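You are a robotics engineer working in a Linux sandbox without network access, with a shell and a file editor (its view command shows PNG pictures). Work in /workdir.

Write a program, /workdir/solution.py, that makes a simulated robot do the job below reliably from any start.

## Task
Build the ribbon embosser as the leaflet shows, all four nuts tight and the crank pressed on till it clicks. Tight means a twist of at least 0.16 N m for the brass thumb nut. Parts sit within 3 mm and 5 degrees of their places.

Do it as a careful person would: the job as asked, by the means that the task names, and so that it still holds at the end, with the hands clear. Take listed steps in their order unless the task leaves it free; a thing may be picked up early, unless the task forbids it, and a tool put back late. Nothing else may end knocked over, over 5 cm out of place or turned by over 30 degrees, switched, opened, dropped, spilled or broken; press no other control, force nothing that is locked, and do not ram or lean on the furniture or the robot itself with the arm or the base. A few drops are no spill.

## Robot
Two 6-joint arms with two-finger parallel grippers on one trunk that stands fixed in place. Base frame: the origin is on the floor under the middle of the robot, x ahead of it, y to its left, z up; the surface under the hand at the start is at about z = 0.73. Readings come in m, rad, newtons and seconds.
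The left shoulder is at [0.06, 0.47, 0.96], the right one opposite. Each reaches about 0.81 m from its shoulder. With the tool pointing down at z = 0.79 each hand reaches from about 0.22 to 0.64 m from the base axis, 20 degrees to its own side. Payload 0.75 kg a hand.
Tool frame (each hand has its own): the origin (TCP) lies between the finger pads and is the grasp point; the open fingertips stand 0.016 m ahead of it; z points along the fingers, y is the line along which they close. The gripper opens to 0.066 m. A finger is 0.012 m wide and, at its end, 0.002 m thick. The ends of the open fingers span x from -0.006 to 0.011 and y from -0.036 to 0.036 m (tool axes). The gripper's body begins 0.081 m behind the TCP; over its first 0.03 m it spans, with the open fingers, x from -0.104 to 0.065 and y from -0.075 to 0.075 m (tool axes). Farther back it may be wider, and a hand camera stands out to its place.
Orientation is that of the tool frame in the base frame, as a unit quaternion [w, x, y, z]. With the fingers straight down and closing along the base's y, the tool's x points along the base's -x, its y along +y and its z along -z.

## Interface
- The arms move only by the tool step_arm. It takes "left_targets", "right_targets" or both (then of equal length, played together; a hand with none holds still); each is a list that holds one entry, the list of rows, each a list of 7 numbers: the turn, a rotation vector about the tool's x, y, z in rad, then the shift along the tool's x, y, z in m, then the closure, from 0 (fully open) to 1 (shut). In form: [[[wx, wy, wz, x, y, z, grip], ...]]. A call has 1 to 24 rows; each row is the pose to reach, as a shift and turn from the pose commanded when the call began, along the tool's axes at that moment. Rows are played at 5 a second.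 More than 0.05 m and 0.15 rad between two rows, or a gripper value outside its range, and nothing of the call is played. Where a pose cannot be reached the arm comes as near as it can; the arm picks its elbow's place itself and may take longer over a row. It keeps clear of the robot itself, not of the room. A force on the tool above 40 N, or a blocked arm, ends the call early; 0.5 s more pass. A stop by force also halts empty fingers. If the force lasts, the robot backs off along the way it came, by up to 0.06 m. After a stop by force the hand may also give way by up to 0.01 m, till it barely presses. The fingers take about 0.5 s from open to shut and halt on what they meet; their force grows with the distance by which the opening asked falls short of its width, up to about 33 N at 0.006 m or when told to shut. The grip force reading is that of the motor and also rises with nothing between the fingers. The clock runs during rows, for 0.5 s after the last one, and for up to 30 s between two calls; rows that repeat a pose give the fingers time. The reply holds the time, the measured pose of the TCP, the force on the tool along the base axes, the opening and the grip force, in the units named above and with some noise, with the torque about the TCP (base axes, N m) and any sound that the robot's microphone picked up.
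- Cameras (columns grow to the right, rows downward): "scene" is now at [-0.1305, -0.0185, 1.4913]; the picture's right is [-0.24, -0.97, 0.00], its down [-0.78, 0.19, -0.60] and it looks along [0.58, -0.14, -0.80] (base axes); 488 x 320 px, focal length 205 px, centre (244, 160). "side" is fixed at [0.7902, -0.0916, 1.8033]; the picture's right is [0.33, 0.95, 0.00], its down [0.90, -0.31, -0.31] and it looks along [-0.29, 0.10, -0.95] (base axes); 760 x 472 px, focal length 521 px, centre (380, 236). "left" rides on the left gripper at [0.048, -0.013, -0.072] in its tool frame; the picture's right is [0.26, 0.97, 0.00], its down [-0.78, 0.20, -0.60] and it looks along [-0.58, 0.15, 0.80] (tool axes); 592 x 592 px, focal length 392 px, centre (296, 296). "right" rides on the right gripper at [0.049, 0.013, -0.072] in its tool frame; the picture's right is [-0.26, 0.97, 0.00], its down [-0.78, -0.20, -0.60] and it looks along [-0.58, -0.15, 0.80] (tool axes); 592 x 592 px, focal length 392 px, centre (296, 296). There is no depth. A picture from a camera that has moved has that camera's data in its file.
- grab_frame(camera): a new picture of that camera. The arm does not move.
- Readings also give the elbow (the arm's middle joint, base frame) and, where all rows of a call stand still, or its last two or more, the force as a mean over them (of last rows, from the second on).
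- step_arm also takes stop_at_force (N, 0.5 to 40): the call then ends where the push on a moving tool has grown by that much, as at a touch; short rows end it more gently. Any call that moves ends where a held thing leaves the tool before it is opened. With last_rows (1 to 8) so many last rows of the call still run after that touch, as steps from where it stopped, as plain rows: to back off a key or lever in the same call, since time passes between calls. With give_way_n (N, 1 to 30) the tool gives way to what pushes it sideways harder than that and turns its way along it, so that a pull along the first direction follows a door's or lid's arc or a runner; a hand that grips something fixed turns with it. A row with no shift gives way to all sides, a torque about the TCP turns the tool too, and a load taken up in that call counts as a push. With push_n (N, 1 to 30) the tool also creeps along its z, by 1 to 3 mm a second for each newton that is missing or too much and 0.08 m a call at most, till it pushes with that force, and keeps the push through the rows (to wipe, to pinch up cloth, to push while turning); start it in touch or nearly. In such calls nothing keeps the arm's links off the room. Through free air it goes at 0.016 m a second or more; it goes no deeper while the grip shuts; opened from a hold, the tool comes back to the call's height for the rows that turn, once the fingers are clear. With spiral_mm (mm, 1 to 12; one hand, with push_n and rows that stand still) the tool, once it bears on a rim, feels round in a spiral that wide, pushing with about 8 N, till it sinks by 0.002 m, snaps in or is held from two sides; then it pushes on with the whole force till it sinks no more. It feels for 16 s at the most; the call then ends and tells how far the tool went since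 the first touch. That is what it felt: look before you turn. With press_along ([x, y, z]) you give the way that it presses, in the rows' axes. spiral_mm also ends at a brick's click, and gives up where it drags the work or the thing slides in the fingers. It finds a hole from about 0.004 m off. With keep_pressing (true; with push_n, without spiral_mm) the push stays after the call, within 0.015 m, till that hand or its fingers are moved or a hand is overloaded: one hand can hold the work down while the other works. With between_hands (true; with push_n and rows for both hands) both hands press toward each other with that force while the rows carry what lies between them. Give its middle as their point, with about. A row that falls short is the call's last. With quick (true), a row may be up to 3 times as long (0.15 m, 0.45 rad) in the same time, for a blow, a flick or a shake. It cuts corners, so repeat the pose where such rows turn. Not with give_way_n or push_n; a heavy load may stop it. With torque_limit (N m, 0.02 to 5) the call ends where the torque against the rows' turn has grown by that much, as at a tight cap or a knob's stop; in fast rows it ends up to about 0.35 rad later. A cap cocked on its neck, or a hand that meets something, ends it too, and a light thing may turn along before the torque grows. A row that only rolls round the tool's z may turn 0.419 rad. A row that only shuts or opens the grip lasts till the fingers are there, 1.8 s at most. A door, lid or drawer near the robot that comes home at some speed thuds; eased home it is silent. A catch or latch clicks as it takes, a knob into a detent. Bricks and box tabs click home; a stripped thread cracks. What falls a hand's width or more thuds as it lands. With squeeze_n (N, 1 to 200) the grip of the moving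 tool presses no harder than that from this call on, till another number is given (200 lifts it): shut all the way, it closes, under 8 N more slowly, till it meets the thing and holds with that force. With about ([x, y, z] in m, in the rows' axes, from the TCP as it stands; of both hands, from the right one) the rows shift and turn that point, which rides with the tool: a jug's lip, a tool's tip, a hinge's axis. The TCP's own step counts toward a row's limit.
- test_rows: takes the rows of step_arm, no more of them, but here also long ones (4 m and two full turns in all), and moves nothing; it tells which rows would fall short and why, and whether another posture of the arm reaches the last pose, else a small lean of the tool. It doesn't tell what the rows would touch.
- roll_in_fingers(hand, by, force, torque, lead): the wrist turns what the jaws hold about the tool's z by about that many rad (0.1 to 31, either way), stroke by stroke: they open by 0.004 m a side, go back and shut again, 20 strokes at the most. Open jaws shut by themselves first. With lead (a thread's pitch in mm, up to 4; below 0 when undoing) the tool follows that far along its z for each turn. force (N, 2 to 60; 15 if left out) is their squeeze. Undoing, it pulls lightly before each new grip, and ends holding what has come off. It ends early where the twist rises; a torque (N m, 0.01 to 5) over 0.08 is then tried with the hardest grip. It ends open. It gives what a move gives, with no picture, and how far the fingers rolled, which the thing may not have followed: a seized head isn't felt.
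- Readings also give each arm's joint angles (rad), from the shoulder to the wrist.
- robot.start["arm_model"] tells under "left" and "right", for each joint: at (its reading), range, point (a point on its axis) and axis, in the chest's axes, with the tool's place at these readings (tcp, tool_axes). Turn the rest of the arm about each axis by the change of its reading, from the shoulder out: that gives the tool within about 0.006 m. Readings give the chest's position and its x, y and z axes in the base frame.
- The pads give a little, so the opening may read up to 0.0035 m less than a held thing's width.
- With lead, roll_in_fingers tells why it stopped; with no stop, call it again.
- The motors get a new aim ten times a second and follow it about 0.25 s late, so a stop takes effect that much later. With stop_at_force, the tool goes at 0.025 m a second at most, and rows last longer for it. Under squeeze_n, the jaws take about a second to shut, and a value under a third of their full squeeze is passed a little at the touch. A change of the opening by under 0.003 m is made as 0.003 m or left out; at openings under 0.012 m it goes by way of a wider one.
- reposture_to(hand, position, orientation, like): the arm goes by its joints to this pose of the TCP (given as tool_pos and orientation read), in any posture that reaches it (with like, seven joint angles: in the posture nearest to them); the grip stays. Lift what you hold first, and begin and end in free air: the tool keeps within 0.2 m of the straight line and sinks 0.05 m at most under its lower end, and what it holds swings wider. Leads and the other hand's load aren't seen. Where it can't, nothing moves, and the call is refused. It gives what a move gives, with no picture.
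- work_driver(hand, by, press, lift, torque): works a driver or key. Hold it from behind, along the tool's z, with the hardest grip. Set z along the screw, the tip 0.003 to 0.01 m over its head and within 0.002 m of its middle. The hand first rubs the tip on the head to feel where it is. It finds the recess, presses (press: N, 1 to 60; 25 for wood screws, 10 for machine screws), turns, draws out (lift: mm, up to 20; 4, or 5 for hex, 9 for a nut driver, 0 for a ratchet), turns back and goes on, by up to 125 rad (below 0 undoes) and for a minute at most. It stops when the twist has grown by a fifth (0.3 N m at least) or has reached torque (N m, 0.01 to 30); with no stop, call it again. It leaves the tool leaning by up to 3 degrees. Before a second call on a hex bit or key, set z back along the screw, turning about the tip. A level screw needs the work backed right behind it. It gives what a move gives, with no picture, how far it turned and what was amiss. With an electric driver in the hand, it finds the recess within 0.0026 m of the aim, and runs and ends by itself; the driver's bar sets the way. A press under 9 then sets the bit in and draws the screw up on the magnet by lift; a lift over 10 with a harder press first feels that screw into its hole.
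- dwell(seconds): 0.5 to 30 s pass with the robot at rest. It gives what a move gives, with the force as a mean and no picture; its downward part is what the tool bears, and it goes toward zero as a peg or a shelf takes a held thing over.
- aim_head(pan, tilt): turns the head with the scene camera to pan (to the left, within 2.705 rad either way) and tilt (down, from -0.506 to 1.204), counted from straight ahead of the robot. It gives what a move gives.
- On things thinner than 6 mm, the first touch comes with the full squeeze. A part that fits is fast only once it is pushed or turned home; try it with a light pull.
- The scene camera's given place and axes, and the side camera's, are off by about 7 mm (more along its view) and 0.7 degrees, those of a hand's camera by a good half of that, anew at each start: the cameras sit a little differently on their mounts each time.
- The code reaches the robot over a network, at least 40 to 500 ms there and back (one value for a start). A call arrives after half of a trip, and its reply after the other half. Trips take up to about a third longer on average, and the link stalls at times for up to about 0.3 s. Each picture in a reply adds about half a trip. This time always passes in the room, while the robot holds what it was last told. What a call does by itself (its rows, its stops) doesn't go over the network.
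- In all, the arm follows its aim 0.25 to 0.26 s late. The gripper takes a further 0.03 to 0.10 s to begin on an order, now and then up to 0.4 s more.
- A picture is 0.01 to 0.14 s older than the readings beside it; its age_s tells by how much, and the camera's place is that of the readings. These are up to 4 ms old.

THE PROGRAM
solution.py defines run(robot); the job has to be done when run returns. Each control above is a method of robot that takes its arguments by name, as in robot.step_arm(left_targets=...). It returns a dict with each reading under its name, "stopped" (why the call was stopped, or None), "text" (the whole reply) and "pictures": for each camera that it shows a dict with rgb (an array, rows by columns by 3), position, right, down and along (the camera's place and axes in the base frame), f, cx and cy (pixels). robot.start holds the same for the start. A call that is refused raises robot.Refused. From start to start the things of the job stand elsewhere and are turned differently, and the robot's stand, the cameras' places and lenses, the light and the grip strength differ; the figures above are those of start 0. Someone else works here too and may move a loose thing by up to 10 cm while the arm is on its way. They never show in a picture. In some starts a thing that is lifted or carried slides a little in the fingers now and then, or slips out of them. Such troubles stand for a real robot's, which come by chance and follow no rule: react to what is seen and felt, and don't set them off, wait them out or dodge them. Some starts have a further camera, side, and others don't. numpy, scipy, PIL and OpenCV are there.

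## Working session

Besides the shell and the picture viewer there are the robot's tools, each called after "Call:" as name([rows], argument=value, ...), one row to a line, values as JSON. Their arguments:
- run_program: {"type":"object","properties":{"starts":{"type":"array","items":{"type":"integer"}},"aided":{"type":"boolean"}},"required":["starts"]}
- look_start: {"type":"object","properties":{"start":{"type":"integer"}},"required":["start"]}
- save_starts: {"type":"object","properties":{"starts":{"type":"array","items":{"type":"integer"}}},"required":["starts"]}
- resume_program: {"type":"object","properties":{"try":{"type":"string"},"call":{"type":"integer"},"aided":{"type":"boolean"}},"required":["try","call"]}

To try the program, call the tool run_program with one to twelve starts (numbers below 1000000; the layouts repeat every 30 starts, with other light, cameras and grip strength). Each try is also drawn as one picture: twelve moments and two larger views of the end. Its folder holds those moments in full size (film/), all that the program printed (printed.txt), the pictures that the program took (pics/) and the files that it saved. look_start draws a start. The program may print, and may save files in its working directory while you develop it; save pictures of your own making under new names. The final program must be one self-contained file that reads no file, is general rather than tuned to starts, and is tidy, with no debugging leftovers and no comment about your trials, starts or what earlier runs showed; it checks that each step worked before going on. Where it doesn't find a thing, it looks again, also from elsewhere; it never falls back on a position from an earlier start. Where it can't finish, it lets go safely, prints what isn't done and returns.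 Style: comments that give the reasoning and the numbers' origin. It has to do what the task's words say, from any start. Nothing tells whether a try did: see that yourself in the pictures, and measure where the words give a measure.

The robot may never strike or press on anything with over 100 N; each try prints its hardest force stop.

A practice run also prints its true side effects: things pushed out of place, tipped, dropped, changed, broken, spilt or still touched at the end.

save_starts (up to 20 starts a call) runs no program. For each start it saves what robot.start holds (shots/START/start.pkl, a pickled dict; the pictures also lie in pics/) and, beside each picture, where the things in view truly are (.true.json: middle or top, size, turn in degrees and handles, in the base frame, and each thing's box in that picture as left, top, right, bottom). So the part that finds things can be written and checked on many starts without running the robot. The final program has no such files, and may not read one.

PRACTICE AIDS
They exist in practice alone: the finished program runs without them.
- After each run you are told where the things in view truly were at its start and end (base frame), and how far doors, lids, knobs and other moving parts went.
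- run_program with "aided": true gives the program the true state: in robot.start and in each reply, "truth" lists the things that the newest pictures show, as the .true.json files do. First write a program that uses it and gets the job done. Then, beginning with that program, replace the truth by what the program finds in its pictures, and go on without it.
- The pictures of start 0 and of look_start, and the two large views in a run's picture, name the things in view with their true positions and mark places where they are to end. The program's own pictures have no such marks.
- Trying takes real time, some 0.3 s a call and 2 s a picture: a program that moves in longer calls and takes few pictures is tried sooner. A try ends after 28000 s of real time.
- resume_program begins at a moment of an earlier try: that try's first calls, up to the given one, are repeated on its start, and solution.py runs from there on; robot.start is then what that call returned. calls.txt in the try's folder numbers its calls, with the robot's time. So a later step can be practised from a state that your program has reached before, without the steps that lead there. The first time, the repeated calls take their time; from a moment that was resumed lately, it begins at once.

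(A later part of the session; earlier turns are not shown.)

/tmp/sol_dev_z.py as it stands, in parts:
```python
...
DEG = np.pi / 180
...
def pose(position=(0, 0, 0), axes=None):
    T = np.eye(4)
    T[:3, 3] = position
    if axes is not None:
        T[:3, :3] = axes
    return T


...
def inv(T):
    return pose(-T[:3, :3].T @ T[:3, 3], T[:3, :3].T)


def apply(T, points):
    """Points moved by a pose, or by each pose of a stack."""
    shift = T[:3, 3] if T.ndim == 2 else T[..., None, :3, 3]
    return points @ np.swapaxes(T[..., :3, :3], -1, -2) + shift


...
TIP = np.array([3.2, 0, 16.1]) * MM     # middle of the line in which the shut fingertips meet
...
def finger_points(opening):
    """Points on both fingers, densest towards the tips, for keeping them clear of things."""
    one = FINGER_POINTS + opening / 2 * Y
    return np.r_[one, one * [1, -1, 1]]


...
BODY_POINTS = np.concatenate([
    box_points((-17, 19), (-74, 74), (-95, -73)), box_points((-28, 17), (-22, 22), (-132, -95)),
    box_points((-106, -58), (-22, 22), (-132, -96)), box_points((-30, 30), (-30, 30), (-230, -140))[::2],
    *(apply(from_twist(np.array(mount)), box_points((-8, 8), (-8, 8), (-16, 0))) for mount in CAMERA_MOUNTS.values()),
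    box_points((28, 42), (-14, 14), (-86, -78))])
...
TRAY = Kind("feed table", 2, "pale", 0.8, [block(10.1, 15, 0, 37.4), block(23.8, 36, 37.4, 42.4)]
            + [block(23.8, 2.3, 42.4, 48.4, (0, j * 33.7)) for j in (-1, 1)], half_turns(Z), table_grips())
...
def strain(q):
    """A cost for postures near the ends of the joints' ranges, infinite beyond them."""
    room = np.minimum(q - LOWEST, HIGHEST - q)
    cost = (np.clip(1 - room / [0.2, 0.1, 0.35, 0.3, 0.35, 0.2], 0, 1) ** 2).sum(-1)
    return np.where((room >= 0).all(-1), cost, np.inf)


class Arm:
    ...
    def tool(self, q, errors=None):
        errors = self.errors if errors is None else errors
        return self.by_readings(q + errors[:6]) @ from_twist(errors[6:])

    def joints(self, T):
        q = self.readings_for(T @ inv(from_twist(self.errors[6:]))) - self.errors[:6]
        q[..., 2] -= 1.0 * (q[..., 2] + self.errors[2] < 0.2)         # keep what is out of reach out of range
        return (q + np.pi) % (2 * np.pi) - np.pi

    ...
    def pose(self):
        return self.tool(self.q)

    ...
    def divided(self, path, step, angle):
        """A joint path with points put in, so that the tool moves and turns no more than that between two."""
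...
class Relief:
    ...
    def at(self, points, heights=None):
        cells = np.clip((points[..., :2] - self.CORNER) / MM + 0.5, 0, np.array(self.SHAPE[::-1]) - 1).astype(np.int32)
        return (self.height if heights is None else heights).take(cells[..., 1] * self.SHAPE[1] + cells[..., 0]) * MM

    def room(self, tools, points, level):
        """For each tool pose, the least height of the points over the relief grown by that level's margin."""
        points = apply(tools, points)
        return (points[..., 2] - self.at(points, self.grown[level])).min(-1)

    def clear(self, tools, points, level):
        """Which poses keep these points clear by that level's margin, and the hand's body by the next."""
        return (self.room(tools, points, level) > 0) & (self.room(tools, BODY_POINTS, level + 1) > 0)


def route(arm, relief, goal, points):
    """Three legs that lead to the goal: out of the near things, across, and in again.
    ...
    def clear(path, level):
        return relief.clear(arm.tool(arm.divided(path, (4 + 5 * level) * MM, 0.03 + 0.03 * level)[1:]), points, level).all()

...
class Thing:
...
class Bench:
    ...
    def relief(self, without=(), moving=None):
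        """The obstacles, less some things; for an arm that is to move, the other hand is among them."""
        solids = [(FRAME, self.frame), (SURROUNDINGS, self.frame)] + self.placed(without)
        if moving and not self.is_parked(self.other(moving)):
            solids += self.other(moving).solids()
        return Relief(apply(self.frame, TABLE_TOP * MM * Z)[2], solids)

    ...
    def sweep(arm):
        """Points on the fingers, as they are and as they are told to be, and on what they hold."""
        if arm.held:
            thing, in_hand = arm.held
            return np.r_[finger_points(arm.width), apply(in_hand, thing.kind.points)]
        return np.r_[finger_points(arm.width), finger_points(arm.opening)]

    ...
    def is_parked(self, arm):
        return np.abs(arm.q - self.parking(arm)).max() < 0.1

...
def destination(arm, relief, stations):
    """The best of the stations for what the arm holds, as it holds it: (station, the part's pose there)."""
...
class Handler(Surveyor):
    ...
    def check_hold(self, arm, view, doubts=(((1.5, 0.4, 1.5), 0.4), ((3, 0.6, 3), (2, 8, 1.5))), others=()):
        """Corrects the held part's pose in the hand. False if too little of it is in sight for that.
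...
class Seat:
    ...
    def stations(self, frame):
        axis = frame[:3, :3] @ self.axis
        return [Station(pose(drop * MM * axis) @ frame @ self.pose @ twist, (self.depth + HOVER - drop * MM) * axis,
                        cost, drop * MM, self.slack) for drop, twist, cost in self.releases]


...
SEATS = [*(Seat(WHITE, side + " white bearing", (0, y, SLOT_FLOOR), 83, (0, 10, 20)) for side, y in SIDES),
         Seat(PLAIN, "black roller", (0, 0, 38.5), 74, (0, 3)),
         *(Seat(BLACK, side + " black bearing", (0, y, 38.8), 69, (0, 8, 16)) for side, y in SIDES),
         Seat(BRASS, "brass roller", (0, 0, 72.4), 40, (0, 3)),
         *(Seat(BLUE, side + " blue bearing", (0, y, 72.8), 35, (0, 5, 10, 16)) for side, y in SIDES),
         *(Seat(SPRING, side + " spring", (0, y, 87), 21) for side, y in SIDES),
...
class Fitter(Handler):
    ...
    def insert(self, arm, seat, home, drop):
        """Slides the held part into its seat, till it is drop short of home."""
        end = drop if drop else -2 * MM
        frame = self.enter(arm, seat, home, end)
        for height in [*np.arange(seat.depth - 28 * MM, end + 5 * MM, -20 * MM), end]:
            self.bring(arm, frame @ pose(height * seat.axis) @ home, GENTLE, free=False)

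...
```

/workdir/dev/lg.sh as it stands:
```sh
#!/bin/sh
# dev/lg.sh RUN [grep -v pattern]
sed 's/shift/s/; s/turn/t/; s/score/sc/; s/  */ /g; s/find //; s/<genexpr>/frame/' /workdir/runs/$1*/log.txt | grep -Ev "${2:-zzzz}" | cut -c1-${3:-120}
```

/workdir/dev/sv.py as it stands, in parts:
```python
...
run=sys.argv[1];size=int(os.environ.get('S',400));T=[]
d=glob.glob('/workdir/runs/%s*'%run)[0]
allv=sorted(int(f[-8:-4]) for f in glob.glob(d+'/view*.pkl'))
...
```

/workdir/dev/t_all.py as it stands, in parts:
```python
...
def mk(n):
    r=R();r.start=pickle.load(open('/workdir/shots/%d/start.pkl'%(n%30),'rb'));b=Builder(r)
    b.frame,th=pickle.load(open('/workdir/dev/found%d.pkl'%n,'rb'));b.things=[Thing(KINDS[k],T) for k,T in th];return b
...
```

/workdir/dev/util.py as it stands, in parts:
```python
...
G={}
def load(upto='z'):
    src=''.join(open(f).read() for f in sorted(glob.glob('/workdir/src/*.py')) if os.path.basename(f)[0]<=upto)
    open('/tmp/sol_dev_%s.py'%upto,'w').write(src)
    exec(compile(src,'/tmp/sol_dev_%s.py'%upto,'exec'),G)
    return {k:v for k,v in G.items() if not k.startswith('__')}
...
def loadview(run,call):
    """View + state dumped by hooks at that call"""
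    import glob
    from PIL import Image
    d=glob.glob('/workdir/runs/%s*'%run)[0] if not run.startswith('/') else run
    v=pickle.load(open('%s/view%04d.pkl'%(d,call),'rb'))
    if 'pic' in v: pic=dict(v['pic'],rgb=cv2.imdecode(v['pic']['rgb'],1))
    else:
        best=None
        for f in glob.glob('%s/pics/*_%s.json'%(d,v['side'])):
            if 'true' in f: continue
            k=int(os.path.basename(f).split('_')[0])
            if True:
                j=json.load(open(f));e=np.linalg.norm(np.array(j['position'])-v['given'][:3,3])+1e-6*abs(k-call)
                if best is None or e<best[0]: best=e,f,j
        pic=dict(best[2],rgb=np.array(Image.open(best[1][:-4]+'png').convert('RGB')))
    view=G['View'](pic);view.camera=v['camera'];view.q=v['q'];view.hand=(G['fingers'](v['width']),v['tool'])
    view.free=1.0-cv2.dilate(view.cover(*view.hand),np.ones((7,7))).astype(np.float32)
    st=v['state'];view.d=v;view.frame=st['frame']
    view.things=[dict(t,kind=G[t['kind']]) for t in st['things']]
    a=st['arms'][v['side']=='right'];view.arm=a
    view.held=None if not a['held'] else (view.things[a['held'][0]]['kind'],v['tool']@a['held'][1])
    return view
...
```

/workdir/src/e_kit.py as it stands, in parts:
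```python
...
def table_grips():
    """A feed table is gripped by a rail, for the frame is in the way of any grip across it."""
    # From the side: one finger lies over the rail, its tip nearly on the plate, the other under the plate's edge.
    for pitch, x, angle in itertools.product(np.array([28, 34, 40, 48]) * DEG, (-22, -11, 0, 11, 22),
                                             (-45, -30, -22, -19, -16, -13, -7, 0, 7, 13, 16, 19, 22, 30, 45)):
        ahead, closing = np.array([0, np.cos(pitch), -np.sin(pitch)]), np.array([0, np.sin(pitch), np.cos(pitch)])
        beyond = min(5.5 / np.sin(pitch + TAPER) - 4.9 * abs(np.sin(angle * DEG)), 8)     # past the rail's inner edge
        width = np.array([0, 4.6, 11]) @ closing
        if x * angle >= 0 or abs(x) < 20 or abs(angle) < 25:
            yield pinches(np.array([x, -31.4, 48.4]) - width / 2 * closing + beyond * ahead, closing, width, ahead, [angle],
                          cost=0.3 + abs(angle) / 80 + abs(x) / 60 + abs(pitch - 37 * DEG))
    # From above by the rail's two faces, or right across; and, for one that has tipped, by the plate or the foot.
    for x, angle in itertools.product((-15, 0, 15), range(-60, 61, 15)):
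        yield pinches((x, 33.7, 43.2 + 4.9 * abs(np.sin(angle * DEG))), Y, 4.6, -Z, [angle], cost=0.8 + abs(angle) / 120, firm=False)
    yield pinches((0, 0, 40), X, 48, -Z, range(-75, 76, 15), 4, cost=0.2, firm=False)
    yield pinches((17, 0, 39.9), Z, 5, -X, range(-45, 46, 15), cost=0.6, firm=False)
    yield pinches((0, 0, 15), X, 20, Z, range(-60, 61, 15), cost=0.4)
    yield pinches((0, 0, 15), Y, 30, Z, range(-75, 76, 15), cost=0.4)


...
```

View /tmp/a.png

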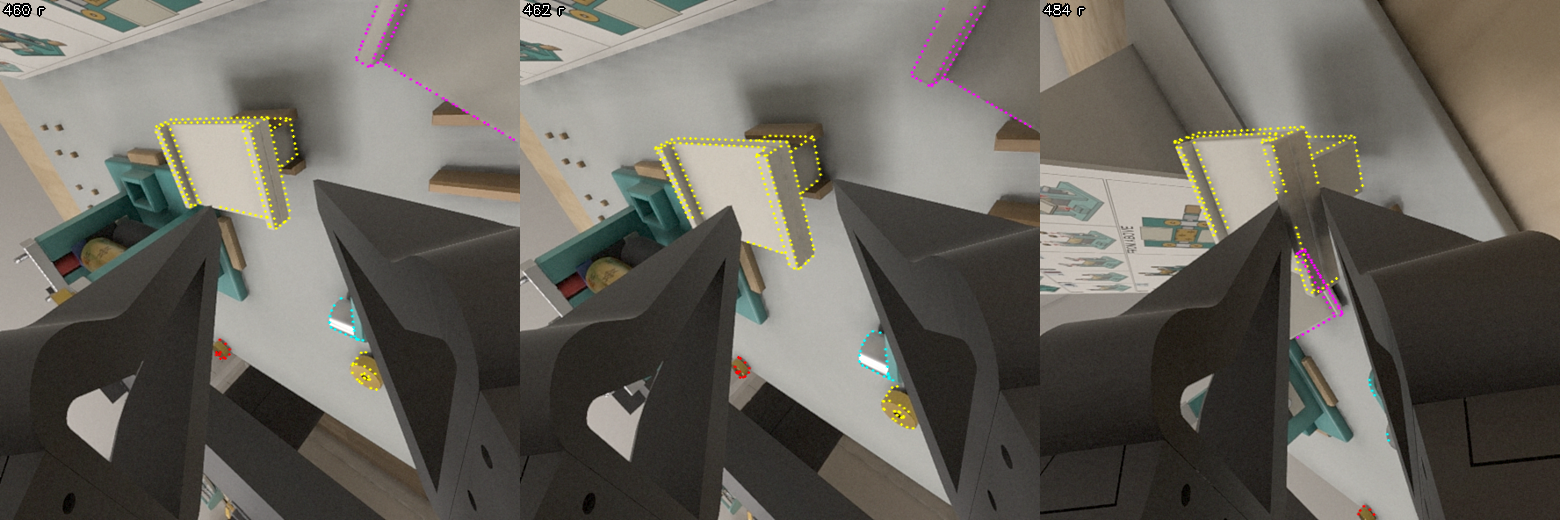

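```bash
cd /workdir; export OMP_NUM_THREADS=1; cat dev/t_all.py; cat /tmp/c.py; cat > /tmp/g.py <<'E'
import sys;sys.path.insert(0,'/workdir/dev')
from util import *
globals().update(load('z'))
for n in (527,353,378,544,405):
    g=TRAY.grips[n,0];print(n,apply(g,TIP)*1e3,'pitch %.0f'%(np.arcsin(abs(g[1,1]))/DEG),'ang %.0f'%(np.arcsin(g[0,2])/DEG),TRAY.widths[n],TRAY.grip_costs[n])
print(len(TRAY.grips))
E
python3 /tmp/g.py
```

```text
# offline planning of all seats from surveyed poses
import sys;sys.path.insert(0,'/workdir/dev')
from util import *
globals().update(load('z'))
class R: pass
def mk(n):
    r=R();r.start=pickle.load(open('/workdir/shots/%d/start.pkl'%(n%30),'rb'));b=Builder(r)
    b.frame,th=pickle.load(open('/workdir/dev/found%d.pkl'%n,'rb'));b.things=[Thing(KINDS[k],T) for k,T in th];return b
if __name__=='__main__':
  for n in map(int,sys.argv[1:]):
    b=mk(n);out=[];t0=time.time()
    for seat in SEATS:
        goals=seat.stations(b.frame);s=seat.kind.name[:3]+':'
        for hop in range(5):
            try: t,a,g,sy,st=b.choose(seat.kind,goals)
            except Trouble: s+='FAIL';t=b.loose(seat.kind)[0] if b.loose(seat.kind) else None;break
            tool=t.pose@t.kind.grips[g,sy];s+='%s%d'%(a.side[0].upper(),np.arccos(min(1,-tool[2,2]))/DEG)
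            if st in goals: s+='g%d'%goals.index(st) if goals.index(st) else '';break
            a.held=t,inv(t.kind.grips[g,sy]);a.width=t.kind.widths[g];t.pose=destination(a,b.relief(),[st])[1];a.held=None;s+='>'
        if t: t.seat=seat.pose
        if seat.kind is NUT and t:
            a,tools=best_stroke(b.arms,b.relief([t]),b.frame@seat.pose);s+='[%s%.0f/%d]'%(a.side[0],np.arccos(-tools[0][2,2])/DEG,5*len(tools)-5)
        out.append(s)
    print(n,(b.frame[:2,3]*1e3).round(),'%.0fs'%(time.time()-t0),' '.join(out),flush=True)
import sys;sys.path.insert(0,'/workdir/dev')
from t_all import *
rng=np.random.default_rng(0)
for n in map(int,sys.argv[1:]):
    b=mk(n)
    for seat in SEATS[:16]:
        t=(b.loose(seat.kind) or [None])[0]
        if t: t.seat=seat.pose
    for seat in SEATS[16:]:
        goals=seat.stations(b.frame);t0=time.time()
        t,a,g,sy,st=b.choose(seat.kind,goals);res=[];t1=time.time()-t0;sh=[]
        for k in range(12):
            G_=t.kind.grips[g,sy]@pose(TIP)@from_twist(rng.normal(size=6)*np.r_[np.array([1.5,1.5,.7])*DEG,1e-3,.4e-3,1e-3])@pose(-TIP)
            a.held=t,inv(G_);a.width=t.kind.widths[g]-.0005
            if k==0: rel_=b.relief()
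            s,T=destination(a,rel_,goals);res.append(-1 if s is None else goals.index(s))
            if s: sh.append(a.joints(T@G_)[1]);keep=T,G_
            a.held=None
        print(n,seat.name,'%.0fs'%t1,a.side,g,goals.index(st) if st in goals else 'stop',res,np.array(sh))
        T,G_=keep;a.held=t,inv(G_);q0=a.q;a.q=a.joints(T@G_)
        if seat.kind is TRAY:
            w=b.other(a);t0=time.time();shown=apply(pose(.007*Z)@T,TRAY.points[::3])
            q=b.viewpoint(w,apply(b.frame,seat.pose[:3,3]+.03*Z),.16,50*DEG,0,b.relief(moving=w),shown)
            eye=(w.tool(q)@w.mount)[:3,3];walls=np.concatenate([apply(U,s.triangles) for s,U in [(FRAME,b.frame)]+b.built()])
            print('   eye',apply(inv(b.frame),eye)*1e3,'hidden %.2f'%hidden(shown-eye,walls-eye).mean(),q,'%.1fs'%(time.time()-t0))
        else:
            class Done(Exception): pass
            def fo(*l,**k): print('   wind',l[0][0][[0,-1]].ravel());raise Done
            a.grip=lambda *x,**k:0;a.follow=fo
            try: b.wind_down(a,seat)
            except Done: pass
            a.held=None;t.pose=b.frame@seat.pose;P=b.poking_pose(a,apply(t.pose,BOSS),b.frame[:3,1]);print('   poke',P[:3,2],P[:3,0],a.joints(P))
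        a.held=None;a.q=q0;t.seat=seat.pose
527 [ 11.   -30.84  39.72] pitch 48 ang 0 0.010778902867143454 0.6753195510527096
353 [  0.   -29.63  39.49] pitch 40 ang 7 0.011383311878866839 0.4398598775598298
378 [ 11.   -30.21  39.97] pitch 40 ang 16 0.011383311878866839 0.7356932108931632
544 [ 22.   -31.91  40.91] pitch 48 ang 19 0.010778902867143454 1.0961528843860429
405 [ 22.   -30.21  39.97] pitch 40 ang 16 0.011383311878866839 0.9190265442264965
667
```

```bash
cd /workdir; export OMP_NUM_THREADS=1; sed -i 's/np.array(\[28, 34, 40, 48\]) \* DEG/np.array([28, 34, 40]) * DEG/' src/e_kit.py; (time python3 /tmp/c.py 0 137 103) 2>&1 | cut -c1-220
```

```text
0 far feed table 9s right 378 5 [5, 5, 5, 5, 5, 5, 5, 5, 5, 5, 5, 5] [1.19 1.21 1.19 1.21 1.19 1.21 1.21 1.21 1.21 1.2  1.2  1.21]
   eye [-47.74  94.48 259.34] hidden 0.02 [-0.5   0.74  1.08 -0.77  0.93 -0.83] 0.2s
0 near feed table 0s right 61 0 [0, 0, 0, 0, 0, 0, 1, 0, 0, 0, 0, 1] [0.81 0.79 0.79 0.79 0.8  0.8  0.85 0.81 0.8  0.78 0.8  0.84]
   eye [-118.36   84.55  155.72] hidden 0.02 [-0.59  0.79  1.32 -0.97  0.75 -0.02] 0.2s
0 crank 0s right 12 5 [5, 5, 5, 5, 5, 5, 5, 5, 5, 5, 5, 5] [0.98 0.96 0.97 0.95 1.01 0.98 0.97 0.94 1.   0.95 1.   0.96]
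   wind [0.47 0.97 0.84 0.34 1.02 1.87 0.48 0.99 0.94 0.42 1.05 1.86]
   poke [ 0.    0.98 -0.17] [-1.  0. -0.] [ 0.29  1.1   1.16  1.62  1.24 -0.67]
137 far feed table 9s right 378 5 [5, 5, 5, 5, 5, 5, 5, 3, 5, 5, 5, 5] [1.16 1.18 1.19 1.16 1.17 1.21 1.15 1.21 1.16 1.18 1.15 1.17]
   eye [-46.78  95.81 259.17] hidden 0.02 [-0.51  0.73  1.12 -0.78  0.92 -0.82] 0.2s
137 near feed table 2s right 363 stop [-1, -1, -1, -1, -1, -1, -1, -1, -1, -1, -1, -1] []
   eye [-92.84  53.85 227.56] hidden 0.35 [-0.64  0.92  0.76 -0.51  1.3  -0.77] 0.2s
137 crank 0s right 12 5 [5, 5, 5, 5, 5, 5, 5, 5, 5, 5, 5, 5] [0.88 0.93 0.93 0.92 0.91 0.95 0.98 0.88 0.91 0.91 0.89 0.9 ]
   wind [0.5  0.92 0.93 0.25 0.97 1.95 0.5  0.95 1.02 0.34 1.   1.94]
   poke [ 0.    0.98 -0.17] [-1.  0. -0.] [ 0.29  1.08  1.21  1.63  1.24 -0.7 ]
103 far feed table 7s right 405 5 [5, 5, 5, 5, 5, 5, 5, 5, 5, 5, 5, 5] [1.15 1.16 1.15 1.16 1.15 1.15 1.19 1.16 1.16 1.17 1.18 1.16]
   eye [-42.74 100.11 258.92] hidden 0.00 [-0.56  0.87  0.85 -0.72  1.   -0.93] 0.1s
103 near feed table 0s right 342 1 [1, 1, 1, 1, 1, 1, 1, 1, 1, 1, 1, 1] [0.72 0.74 0.72 0.75 0.74 0.73 0.74 0.74 0.73 0.73 0.74 0.74]
   eye [-113.48   88.92  155.39] hidden 0.02 [-0.65  0.89  1.11 -0.88  0.8  -0.14] 0.2s
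103 crank 0s right 12 5 [5, 5, 4, 5, 5, 5, 5, 5, 5, 4, 5, 5] [0.88 0.88 1.02 0.9  0.87 0.89 0.88 0.89 0.88 1.02 0.92 0.87]
   wind [0.42 0.89 0.99 0.28 0.99 1.83 0.43 0.92 1.08 0.35 1.02 1.82]
   poke [ 0.    0.98 -0.17] [ 1. -0.  0.] [0.21 1.05 1.27 1.59 1.3  2.41]

real	0m35.795s
user	0m35.390s
sys	0m0.388s
```

```bash
cd /workdir; export OMP_NUM_THREADS=1; cat > /tmp/r.py <<'E'
import sys;sys.path.insert(0,'/workdir/dev')
from t_all import *
def restore(b,d):
    b.frame=d['frame'];b.things=[]
    for t in d['things']:
        k=G[t['kind']];n=Thing(k,None);n.__dict__.update(t,kind=k,setbacks=n.setbacks);b.things.append(n)
    for a,s in zip(b.arms,d['arms']):
        a.__dict__.update(s)
        if a.held: a.held=(b.things[a.held[0]],a.held[1])
def state(run,call):
    b=mk(0);d=glob.glob('/workdir/runs/%s*'%run)[0];restore(b,pickle.load(open('%s/view%04d.pkl'%(d,call),'rb'))['state']);return b
if __name__=='__main__':
    b=state('027',484);a=b.arms[1];goals=SEATS[17].stations(b.frame)
    s,T=destination(a,b.relief(),goals);print(goals.index(s));q=a.joints(pose(s.way)@T@inv(a.held[1]));print(a.q,q)
    rel=b.relief();pts=b.sweep(a)
    for name,q0 in(('out',a.q),('in',q)):
      for back, lift in itertools.product((0, 0.03, 0.07), (0, 0.06, 0.14, 0.25, 0.4, 0.6)):
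        drawn = a.joints(a.tool(q0) @ pose(-back * Z));path = [q0, drawn, drawn - [0, lift, 0, 0, 0, 0]]
        P=a.tool(a.divided(path,.004,.03)[1:])
        print(name,back,lift,'strain %.1f'%strain(drawn),rel.clear(a.tool(path[-1]),pts,2),'%.1f %.1f'%(rel.room(P,pts,0).min()*1e3,rel.room(P,BODY_POINTS,1).min()*1e3))
E
python3 /tmp/r.py
```

```text
0
[-0.02  0.62  1.88  1.63  0.63  2.33] [0.68 0.49 1.94 1.55 0.43 2.44]
out 0 0 strain 0.0 True 12.9 55.4
out 0 0.06 strain 0.0 True 12.9 55.4
out 0 0.14 strain 0.0 True 12.9 55.4
out 0 0.25 strain 0.0 True 12.9 55.4
out 0 0.4 strain 0.0 True 12.9 55.4
out 0 0.6 strain 0.0 True 12.9 55.4
out 0.03 0 strain 0.0 True 15.4 57.8
out 0.03 0.06 strain 0.0 True 15.4 57.8
out 0.03 0.14 strain 0.0 True 15.4 57.8
out 0.03 0.25 strain 0.0 True 15.4 57.8
out 0.03 0.4 strain 0.0 True 15.4 57.8
out 0.03 0.6 strain 0.0 True 15.4 57.8
out 0.07 0 strain 0.0 True 15.6 58.0
out 0.07 0.06 strain 0.0 True 15.6 58.0
out 0.07 0.14 strain 0.0 True 15.6 58.0
out 0.07 0.25 strain 0.0 True 15.6 58.0
out 0.07 0.4 strain 0.0 True 15.6 58.0
out 0.07 0.6 strain 0.0 True 15.6 58.0
in 0 0 strain 0.0 False 10.4 41.1
in 0 0.06 strain 0.0 False 10.4 41.1
in 0 0.14 strain 0.0 True 10.4 41.1
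in 0 0.25 strain 0.0 True 10.4 41.1
in 0 0.4 strain 0.0 True 10.4 41.1
in 0 0.6 strain 0.0 True 10.4 41.1
in 0.03 0 strain 0.0 False 13.2 43.8
in 0.03 0.06 strain 0.0 False 13.2 43.8
in 0.03 0.14 strain 0.0 True 13.2 43.8
in 0.03 0.25 strain 0.0 True 13.2 43.8
in 0.03 0.4 strain 0.0 True 13.2 43.8
in 0.03 0.6 strain 0.0 True 13.2 43.8
in 0.07 0 strain 0.0 False -13.0 44.0
in 0.07 0.06 strain 0.0 False -13.0 44.0
in 0.07 0.14 strain 0.0 True -13.0 44.0
in 0.07 0.25 strain 0.0 True -13.0 44.0
in 0.07 0.4 strain 0.0 True -13.0 44.0
in 0.07 0.6 strain 0.0 True -13.0 44.0
```

```bash
cd /workdir; export OMP_NUM_THREADS=1; cat > /tmp/r2.py <<'E'
from r import *
b=state('027',484);a=b.arms[1];goals=SEATS[17].stations(b.frame)
print(a.held[1], a.width, a.opening, b.is_parked(b.arms[0]))
b.check_hold(a,loadview('027',484))
s,T=destination(a,b.relief(),goals);print(goals.index(s));q=a.joints(pose(s.way)@T@inv(a.held[1]));print(a.q,q)
rel=b.relief();pts=b.sweep(a)
try: print(route(a,rel,q,pts))
except Trouble as e: print(e)
for lift in (0.14,.25,.4,.6):
    P=a.tool(a.divided([a.q-[0,lift,0,0,0,0],q-[0,lift,0,0,0,0]],.014,.09)[1:])
    print(rel.room(P,pts,2)*1e3,rel.room(P,BODY_POINTS,3)*1e3)
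E
cd /tmp; python3 /tmp/r2.py
```

```text
[[ 0.99 -0.09  0.08 -0.  ]
 [-0.   -0.64 -0.77  0.01]
 [ 0.12  0.76 -0.64  0.06]
 [ 0.    0.    0.    1.  ]] 0.0111 0 True
1
[-0.02  0.62  1.88  1.63  0.63  2.33] [0.61 0.56 2.02 2.   0.66 1.97]
no free way for the right arm
[ 76.65  77.57  62.35  50.69  50.38  15.46  15.02  14.22  15.11  15.99  18.76  41.59  43.15  -0.2   -6.84 -40.83 -41.36 -40.55 -39.74 -38.93 -36.11  -7.38  -6.7   -6.09
  -1.89] [101.86 102.04 102.23 102.41  93.58  93.77  93.96  94.16  94.35  92.66  73.98  74.18  74.38  74.58  74.78  74.99  75.77  75.97  76.17  76.37  79.71  85.01  90.22  81.92
  75.93]
[136.05 131.37 117.68  97.15 107.13  80.94  75.1   73.44  74.31  75.17  81.64 100.63 105.53 109.85  50.74  48.99  17.69  18.49  19.29  20.08  32.64  47.64  46.92  48.06
  52.03] [151.54 151.66 151.79 151.91 143.03 143.16 143.3  143.44 143.57 132.56 123.09 123.23 123.38 123.52 123.67 123.82 123.96 124.69 124.83 124.98 129.38 133.67 145.36 145.5
 128.  ]
[218.31 219.14 207.39 183.4  187.07 168.04 157.56 155.35 156.17 156.99 164.63 179.87 181.43 147.21 129.61 126.92  99.23  99.99 100.76 101.51 115.84 122.88 120.41 123.76
 129.38] [220.29 220.33 220.37 220.42 211.46 211.51 211.57 211.62 207.43 200.63 191.04 191.11 191.17 191.24 191.31 191.37 191.44 192.08 192.15 192.21 195.29 198.25 212.35 212.41
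 209.06]
[327.35 305.99 296.94 293.23 267.56 265.43 266.2  263.93 264.7  265.46 274.77 288.59 240.37 235.03 211.42 206.6  207.32 208.03 208.75 211.68 225.47 225.88 234.19 245.51] [303.44 303.15 302.85 300.73 300.21 299.68 301.66 300.68 291.29 290.38 280.96 280.92 280.88 280.83 280.79 281.11 281.28 281.24 281.19 282.41 284.23 290.35 296.43 296.1 ]
```

```bash
cd /tmp; export OMP_NUM_THREADS=1; cat >> /tmp/r2.py <<'E'
q0=q
print(rel.room(a.tool(q0),pts,0)*1e3, b.relief().room(a.tool(q0),finger_points(a.width),0)*1e3)
for back, lift in itertools.product((0, 0.03, 0.07), (0, 0.25)):
        drawn = a.joints(a.tool(q0) @ pose(-back * Z));path = [q0, drawn, drawn - [0, lift, 0, 0, 0, 0]]
        P=a.tool(a.divided(path,.004,.03)[1:])
        print(back,lift,'strain %.1f'%strain(drawn),rel.clear(a.tool(path[-1]),pts,2),rel.room(P,pts,0)[:12]*1e3,rel.room(P,BODY_POINTS,1).min()*1e3)
P=apply(a.tool(q0),pts);r=P[:,2]-rel.at(P,rel.grown[0]);print(apply(inv(b.frame),P[r<0])*1e3)
E
python3 /tmp/r2.py | tail -22
```

```text
 [ 0.    0.    0.    1.  ]] 0.0111 0 True
1
[-0.02  0.62  1.88  1.63  0.63  2.33] [0.61 0.56 2.02 2.   0.66 1.97]
no free way for the right arm
[ 76.65  77.57  62.35  50.69  50.38  15.46  15.02  14.22  15.11  15.99  18.76  41.59  43.15  -0.2   -6.84 -40.83 -41.36 -40.55 -39.74 -38.93 -36.11  -7.38  -6.7   -6.09
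  -1.89] [101.86 102.04 102.23 102.41  93.58  93.77  93.96  94.16  94.35  92.66  73.98  74.18  74.38  74.58  74.78  74.99  75.77  75.97  76.17  76.37  79.71  85.01  90.22  81.92
  75.93]
[136.05 131.37 117.68  97.15 107.13  80.94  75.1   73.44  74.31  75.17  81.64 100.63 105.53 109.85  50.74  48.99  17.69  18.49  19.29  20.08  32.64  47.64  46.92  48.06
  52.03] [151.54 151.66 151.79 151.91 143.03 143.16 143.3  143.44 143.57 132.56 123.09 123.23 123.38 123.52 123.67 123.82 123.96 124.69 124.83 124.98 129.38 133.67 145.36 145.5
 128.  ]
[218.31 219.14 207.39 183.4  187.07 168.04 157.56 155.35 156.17 156.99 164.63 179.87 181.43 147.21 129.61 126.92  99.23  99.99 100.76 101.51 115.84 122.88 120.41 123.76
 129.38] [220.29 220.33 220.37 220.42 211.46 211.51 211.57 211.62 207.43 200.63 191.04 191.11 191.17 191.24 191.31 191.37 191.44 192.08 192.15 192.21 195.29 198.25 212.35 212.41
 209.06]
[327.35 305.99 296.94 293.23 267.56 265.43 266.2  263.93 264.7  265.46 274.77 288.59 240.37 235.03 211.42 206.6  207.32 208.03 208.75 211.68 225.47 225.88 234.19 245.51] [303.44 303.15 302.85 300.73 300.21 299.68 301.66 300.68 291.29 290.38 280.96 280.92 280.88 280.83 280.79 281.11 281.28 281.24 281.19 282.41 284.23 290.35 296.43 296.1 ]
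10.402055296247713 54.81941927542033
0 0 strain 0.0 False [10.4 10.4] 52.713390148118044
0 0.25 strain 0.0 True [10.4  15.92 20.84 24.02 28.02 32.03 36.05 40.07 44.11 47.19 -7.81 -3.99] 52.713390148118044
0.03 0 strain 0.0 False [ 12.52  14.65  17.03 -37.64 -35.01 -33.   -31.04 -29.12 -29.12] 54.8264651004341
0.03 0.25 strain 0.0 True [ 12.52  14.65  17.03 -37.64 -35.01 -33.   -31.04 -29.12 -25.11 -21.09 -17.06 -13.81] 54.8264651004341
0.07 0 strain 0.0 False [ 12.78  15.16  17.8  -36.64 -34.37 -32.15 -29.34 -27.18 -25.06 -22.97 -20.28 -18.26] 55.05500305851185
0.07 0.25 strain 0.0 True [ 12.78  15.16  17.8  -36.64 -34.37 -32.15 -29.34 -27.18 -25.06 -22.97 -20.28 -18.26] 55.05500305851185
[]
```

```bash
cd /workdir; dev/lg.sh 027 "stops so far|   st " 170 | sed -n '1,75p'
```

```text
351 PLAN thumb nut [-184.23 -138.57 4.9 ] right grip 0 goal 0
354 refit sc 0.73 n 147 s [-0.37 -0.05 0.1 ] t [0.01 0.17 1.2 ]
356 refit sc 0.66 n 165 s [-0.11 -0.12 0.35] t [0. 0.02 0.19]
359 grip width 23.8 force 31.0 miss [-1.12 0.4 -0.18] lean 0
361 check_hold sc 0.61 n 125 s [-1.21 -0.16 -0.45] t [-0.03 0.11 0.01]
361 check_hold sc 0.59 n 128 s [-1.59 -0.25 -0.66] t [-1.19 4. 0.18]
364 FETCHED goal 0 drop 4.500000000000001 q [0.7 0.78 0.95 0.01 1.4 2.53]
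365 check_hold sc 0.58 n 124 s [-0.04 -0.01 -0.23] t [-0.1 0.04 -0.01]
365 check_hold sc 0.62 n 124 s [-0.26 -0.62 -1.06] t [-1.86 0.38 -0.28]
365 frame_as_seen sc 0.50 n 517 s [-0.18 0.31 0.27] t [0.02 0.02 0.01]
367 check_hold sc 0.56 n 124 s [-0.03 -0.06 -0.08] t [-0.07 0.05 -0.01]
367 check_hold sc 0.58 n 124 s [-0.23 -0.59 -0.82] t [-1.56 0.33 -0.25]
367 frame_as_seen sc 0.52 n 515 s [-0.1 0.36 0.25] t [0.02 0.02 0. ]
369 bring [ 24.16 -61.42 133.8 ] miss [-0.27 -0.22 -0.45] [ 5.4 3.3 -1.7]
370 bring [ 25.42 -59.51 130. ] miss [-1.54 -2.12 -7.25] [9.3 7.6 2.9]
371 bring [ 24.02 -60.96 137.9 ] miss [-0.13 -0.69 0.46] [ 3.2 1.7 -6.7]
372 bring [ 25.03 -59.95 135.6 ] miss [-1.14 -1.68 -2.25] [18.4 16.2 -0.8]
373 bring [ 25.74 -58. 128.7 ] miss [-1.87 -3.62 -5.96] [4. 2.9 9.1]
374 bring [ 24.27 -59.53 138.89] miss [-0.38 -2.11 -0.54] [ 5.7 4.9 -5.6]
375 bring [ 25.17 -60.11 133. ] miss [-0.08 -1.54 0.35] [-6.1 -5.8 -0.1]
376 bring [ 26.49 -59.23 128.6 ] miss [-1.41 -2.4 -5.85] [ 8.6 7.3 13.1]
377 bring [ 25.65 -60.42 139.2 ] miss [-0.56 -1.22 -0.84] [ 5.8 5.3 -5.4]
378 bring [ 24.72 -60.77 135.8 ] miss [-2.02 -0.86 -2.44] [19. 14.8 -0.5]
379 bring [ 25.03 -60.56 128.7 ] miss [-2.34 -1.06 -5.95] [-11.5 -10.2 4.1]
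380 bring [ 22.62 -61.18 147.48] miss [ 0.08 -0.47 -2.13] [ 1.2 0.6 -6. ]
381 check_hold sc 0.39 n 118 s [0.96 2.28 3.41] t [-0.25 0.11 0.01]
381 check_hold sc 0.54 n 122 s [0.16 0.44 1.17] t [-8.33 2.93 0.01]
381 frame_as_seen sc 0.52 n 545 s [0.02 0.27 0.25] t [0. 0.01 0. ]
383 check_hold sc 0.60 n 121 s [0.18 0.23 0.57] t [-0.01 0.08 0. ]
383 check_hold sc 0.62 n 122 s [0.12 0.26 0.66] t [0.07 0.8 0.01]
383 frame_as_seen sc 0.48 n 704 s [0.12 0.53 0.15] t [0.03 0.02 0.02]
385 bring [ 23.8 -61.98 129.62] miss [0.32 0.51 3.63] [-7. -6.5 2. ]
386 bring [ 24.15 -61.21 128.55] miss [-0.04 -0.25 -5.9 ] [ 0.8 0.8 15.7]
387 bring [ 24.19 -61.54 135.12] miss [-0.07 0.06 3.13] [ 1.3 1.3 -8. ]
388 bring [ 25.32 -60.52 135.24] miss [-1.21 0.26 -1.99] [12.7 8.8 -0.8]
389 bring [ 26.29 -60. 130.46] miss [-2.18 -0.25 -7.81] [-0.2 -0.4 14.7]
390 bring [ 24.48 -61.11 135.43] miss [-0.37 0.83 2.83] [ 2. 1.3 -6.1]
391 bring [ 22.95 -62.03 132.03] miss [ 1.16 -0.65 1.22] [12.8 10.3 -1.7]
392 bring [ 23.45 -61.49 124.35] miss [ 0.65 -1.18 -1.7 ] [ 0.5 0.9 11.7]
393 bring [ 23.43 -61.45 124.36] miss [ 0.68 -0.02 -0.71] [-8.4 -5.6 7.5]
395 STROKE right lean 0 arc 165 [ 0.71 0.78 0.97 0.01 1.39 -2.43 0.7 0.81 0.9 0.01 1.43 0.44]
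399 frame_as_seen sc 0.43 n 1080 s [ 0.16 0.39 -0.02] t [ 0.01 -0.03 0.04]
399 gauge sc 0.65 n 162 s [-0.23 -0.01 0.06] t [ 0.01 -0.01 -0.01]
399 GAUGE 6.4 [-0.08 0.37 6.34] [([0.481, -0.112, 0.871], 8.0)]
401 st [ 23.71 -61.85 130.01] w 23.5 tw 0.05 d 7
404 st [ 22.9 -61.99 130.92] w 22.4 tw 0.08 d 4
406 st [ 23.92 -61.9 129.62] w 23.8 tw 0.05 d 11
409 st [ 24.96 -61.77 129.18] w 22.4 tw 0.06 d 5
412 st [ 23.15 -62.29 129.7 ] w 23.5 tw 0.03 d 10
416 st [ 23.49 -62.22 128.2 ] w 23.5 tw 0.07 d 10
419 frame_as_seen sc 0.47 n 1077 s [ 0.35 -0.18 0.13] t [ 0.01 -0.04 0.02]
419 gauge sc 0.61 n 165 s [-0.13 -0.13 -0.01] t [ 0.11 0. -0.02]
419 GAUGE 3.6 [ 0.22 -0.31 3.74] [([0.481, -0.112, 0.869], 114.0)]
422 st [ 23.16 -62.18 126.72] w 22.4 tw 0.09 d 7
425 st [ 23.14 -62.2 127.11] w 23.8 tw 0.05 d 11
427 st [ 23.77 -62.18 128.1 ] w 22.4 tw 0.07 d 3
430 st [ 23.92 -62.24 127.2 ] w 23.5 tw 0.09 d 5
433 st [ 24.83 -62.3 125.11] w 22.4 tw 0.04 d 14
436 st [ 23.06 -62.7 126.12] w 23.5 tw 0.08 d 10
439 frame_as_seen sc 0.45 n 1065 s [ 0.64 -0.19 0.09] t [ 0.01 -0.03 0. ]
439 gauge sc 0.58 n 165 s [-0.2 -0.14 0.2 ] t [ 0.11 -0.06 0.01]
439 GAUGE 1.1 [ 0.44 -0.33 1.15] [([0.481, -0.112, 0.866], -129.0)]
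441 st [ 23.62 -62.22 126.02] w 23.8 tw 0.05 d 12
445 st [ 25.68 -61.85 125.07] w 22.1 tw 0.06 d 3
449 st [ 25.37 -62.33 125.8 ] w 23.8 tw 0.11 d 20
450 st [ 26.29 -63.27 125.21] w 22.1 tw 0.07 d 10
451 st [ 26.64 -64.46 125.31] w 23.2 tw 0.39 d 43
455 frame_as_seen sc 0.47 n 1061 s [ 0.42 -0.13 0.14] t [ 0.01 -0.02 -0.01]
455 gauge sc 0.63 n 166 s [-0.37 -0.13 0.7 ] t [ 0.11 -0.1 0.02]
455 GAUGE 0.4 [ 0.05 -0.26 0.54] [([0.481, -0.112, 0.865], -10.0)]
456 SAVED job 456
456 PLAN feed table [ 90.79 -154.71 27.51] right grip 527 goal 0
460 refit sc 0.68 n 389 s [-0.87 0.09 0.73] t [-0.11 0.46 -0.05]
462 refit sc 0.60 n 423 s [-0.01 -0.04 -0.04] t [-0.03 0.05 -0.03]
465 grip width 3.8 force 31.3 miss [-1.12 -0.37 -0.01] lean 42
```

```bash
cd /workdir; dev/lg.sh 026 "stops so far|   st " 150 | grep -E "PLAN|bring|FETCH|GAUGE|TROUBLE|check_hold" | head -60; echo; ls runs
```

```text
351 PLAN thumb nut [-203.28 19.03 5.53] left grip 3 goal 0
362 check_hold sc 0.79 n 122 s [ 0.79 0.83 -0.45] t [ 0.03 -0.01 -0.03]
362 check_hold sc 0.79 n 120 s [ 0.93 0.98 -0.7 ] t [ 0.84 -1.05 -0.43]
363 FETCHED goal 0 drop 5.0 q [-0.76 0.84 0.89 -0.21 1.14 -2.41]
364 check_hold sc 0.74 n 123 s [0.05 0.01 0.43] t [ 0.06 0.11 -0.02]
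364 check_hold sc 0.78 n 119 s [-0.07 0.13 0.3 ] t [ 1.06 1.05 -0.5 ]
366 check_hold sc 0.74 n 122 s [-0.02 -0.01 0.07] t [ 0.05 0.1 -0.03]
366 check_hold sc 0.77 n 119 s [-0.17 0.11 -0.15] t [ 0.92 1.08 -0.51]
368 bring [ 23.01 62.07 132.32] miss [0.72 0.06 0.98] [-0.2 0.4 -1.4]
369 bring [ 23.76 61.47 124.89] miss [-0.03 0.66 -2.49] [ 2. -2.3 7.2]
370 bring [ 23.81 61.47 124.93] miss [-0.08 0.66 -1.52] [-3.8 2.6 0.7]
375 GAUGE 7.2 [0.1 0.71 6.91] [([0.481, 0.012, 0.871], -42.0)]
402 GAUGE 5.1 [0.85 0.56 5.13] [([0.482, 0.012, 0.869], -40.0)]
428 GAUGE 3.0 [0.94 0.52 2.94] [([0.482, 0.012, 0.867], -57.0)]
454 GAUGE 0.9 [0.96 0.5 0.95] [([0.482, 0.012, 0.865], -39.0)]
473 TROUBLE the left arm: stopped in row 6 (left hand): the torque grew by the amount asked; the commanded pose is now the measured one
480 GAUGE 1.0 [1.25 0.76 0.98] [([0.482, 0.012, 0.865], -66.0)]
507 GAUGE 1.0 [1.1 0.79 0.93] [([0.482, 0.012, 0.865], -73.0)]
526 TROUBLE the left arm: stopped in row 13 (left hand): the torque grew by the amount asked; the commanded pose is now the measured one
533 GAUGE 0.9 [1.28 0.63 0.92] [([0.482, 0.012, 0.865], -97.0)]
559 GAUGE 0.8 [1.09 0.81 0.98] [([0.482, 0.012, 0.865], -99.0)]
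561 TROUBLE the left arm: stopped in row 5 (left hand): the torque grew by the amount asked; the commanded pose is now the measured one
568 GAUGE 0.9 [1.32 0.56 0.98] [([0.482, 0.012, 0.865], -99.0)]
591 TROUBLE the left arm: stopped in row 23 (left hand): the torque grew by the amount asked; the commanded pose is now the measured one
598 GAUGE 0.9 [1.44 0.48 1.16] [([0.482, 0.012, 0.865], -100.0)]
604 TROUBLE the left arm: stopped in row 22 (left hand): the torque grew by the amount asked; the commanded pose is now the measured one
611 GAUGE 0.8 [1.12 0.39 1.03] [([0.482, 0.012, 0.865], -100.0)]
614 TROUBLE the left arm: stopped in row 16 (left hand): the torque grew by the amount asked; the commanded pose is now the measured one
621 GAUGE 0.9 [1.16 0.55 1.31] [([0.482, 0.012, 0.865], -100.0)]
621 PLAN feed table [ 90.79 -154.71 27.51] right grip 544 goal 0
631 check_hold sc 0.39 n 360 s [-1.14 -1.07 0.73] t [ 0.24 -0.69 0.01]
631 check_hold sc 0.62 n 356 s [-1.02 -0.26 0.47] t [ 2.37 -0.81 0.89]
631 TROUBLE the feed table sits too far askew in the fingers
639 PLAN feed table [ 134.75 -282.44 28.01] right grip 495 goal 1
650 check_hold sc 0.52 n 393 s [-1.07 1.13 -0.24] t [-0.62 0.48 0.06]
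650 check_hold sc 0.55 n 389 s [-0.92 0.45 0.37] t [-0.88 0.94 0.66]
652 FETCHED goal 1 drop 6.500000000000001 q [0.64 0.57 2. 1.94 0.53 2.03]
657 TROUBLE a straight move would leave the right arm's reach
657 TROUBLE a straight move would leave the right arm's reach
669 PLAN crank [ 2.43 -219.68 9.12] right grip 16 goal 7
679 check_hold sc 0.46 n 179 s [-0.08 0.27 0.71] t [ 0.18 -0.2 -0.77]
679 check_hold sc 0.62 n 180 s [0.11 0.44 0.93] t [ 1.57 -0.93 -1.34]
680 FETCHED goal 9 drop 0.0 q [0.64 0.66 1.39 0.17 1. 2.11]
681 check_hold sc 0.61 n 180 s [ 0.03 -0.02 0.02] t [-0.01 0.02 0.06]
681 check_hold sc 0.62 n 180 s [ 0.03 -0.02 0.04] t [-0.11 0.16 0.07]
683 check_hold sc 0.61 n 180 s [-0. -0.02 -0.02] t [0.03 0.02 0. ]
683 check_hold sc 0.62 n 180 s [ 0. -0.02 -0.03] t [ 0.22 0.02 -0.01]
685 bring [ 0.1 -119.21 72.66] miss [-0.1 0.79 -0.2 ] [-11. -7.5 1.2]
686 bring [ -0.32 -116.28 72.34] miss [0.33 0.86 0.13] [-9.6 -8.1 2.3]
687 bring [ -0.2 -112.46 72.62] miss [ 0.21 0.04 -0.15] [-10.7 -7.7 -0.1]
688 bring [ 0.3 -108.37 72.12] miss [-0.28 -0.05 0.35] [-10.7 -7.3 0.7]
689 check_hold sc 0.57 n 146 s [-0.01 -0.21 -0.26] t [0.09 0.03 0.18]
689 check_hold sc 0.58 n 146 s [-0.1 -0.25 -0.38] t [ 0.4 -0.27 0.3 ]

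002_start1
004_start0
005_start24
006_start24
007_start24
008_start24
009_start24
009_start34
009_start64
009_start94
010_start24
010_start33
011_start24
011_start64
012_start24
013_start0
013_start22
013_start27
014_start24
015_start24
016_start24
017_start24
018_start24
019_start24
020_start24
021_start24
022_start24
023_start103
023_start137
023_start170
023_start206
023_start238
023_start249
023_start35
023_start66
024_start24
025_start24
026_start24
027_start24
```

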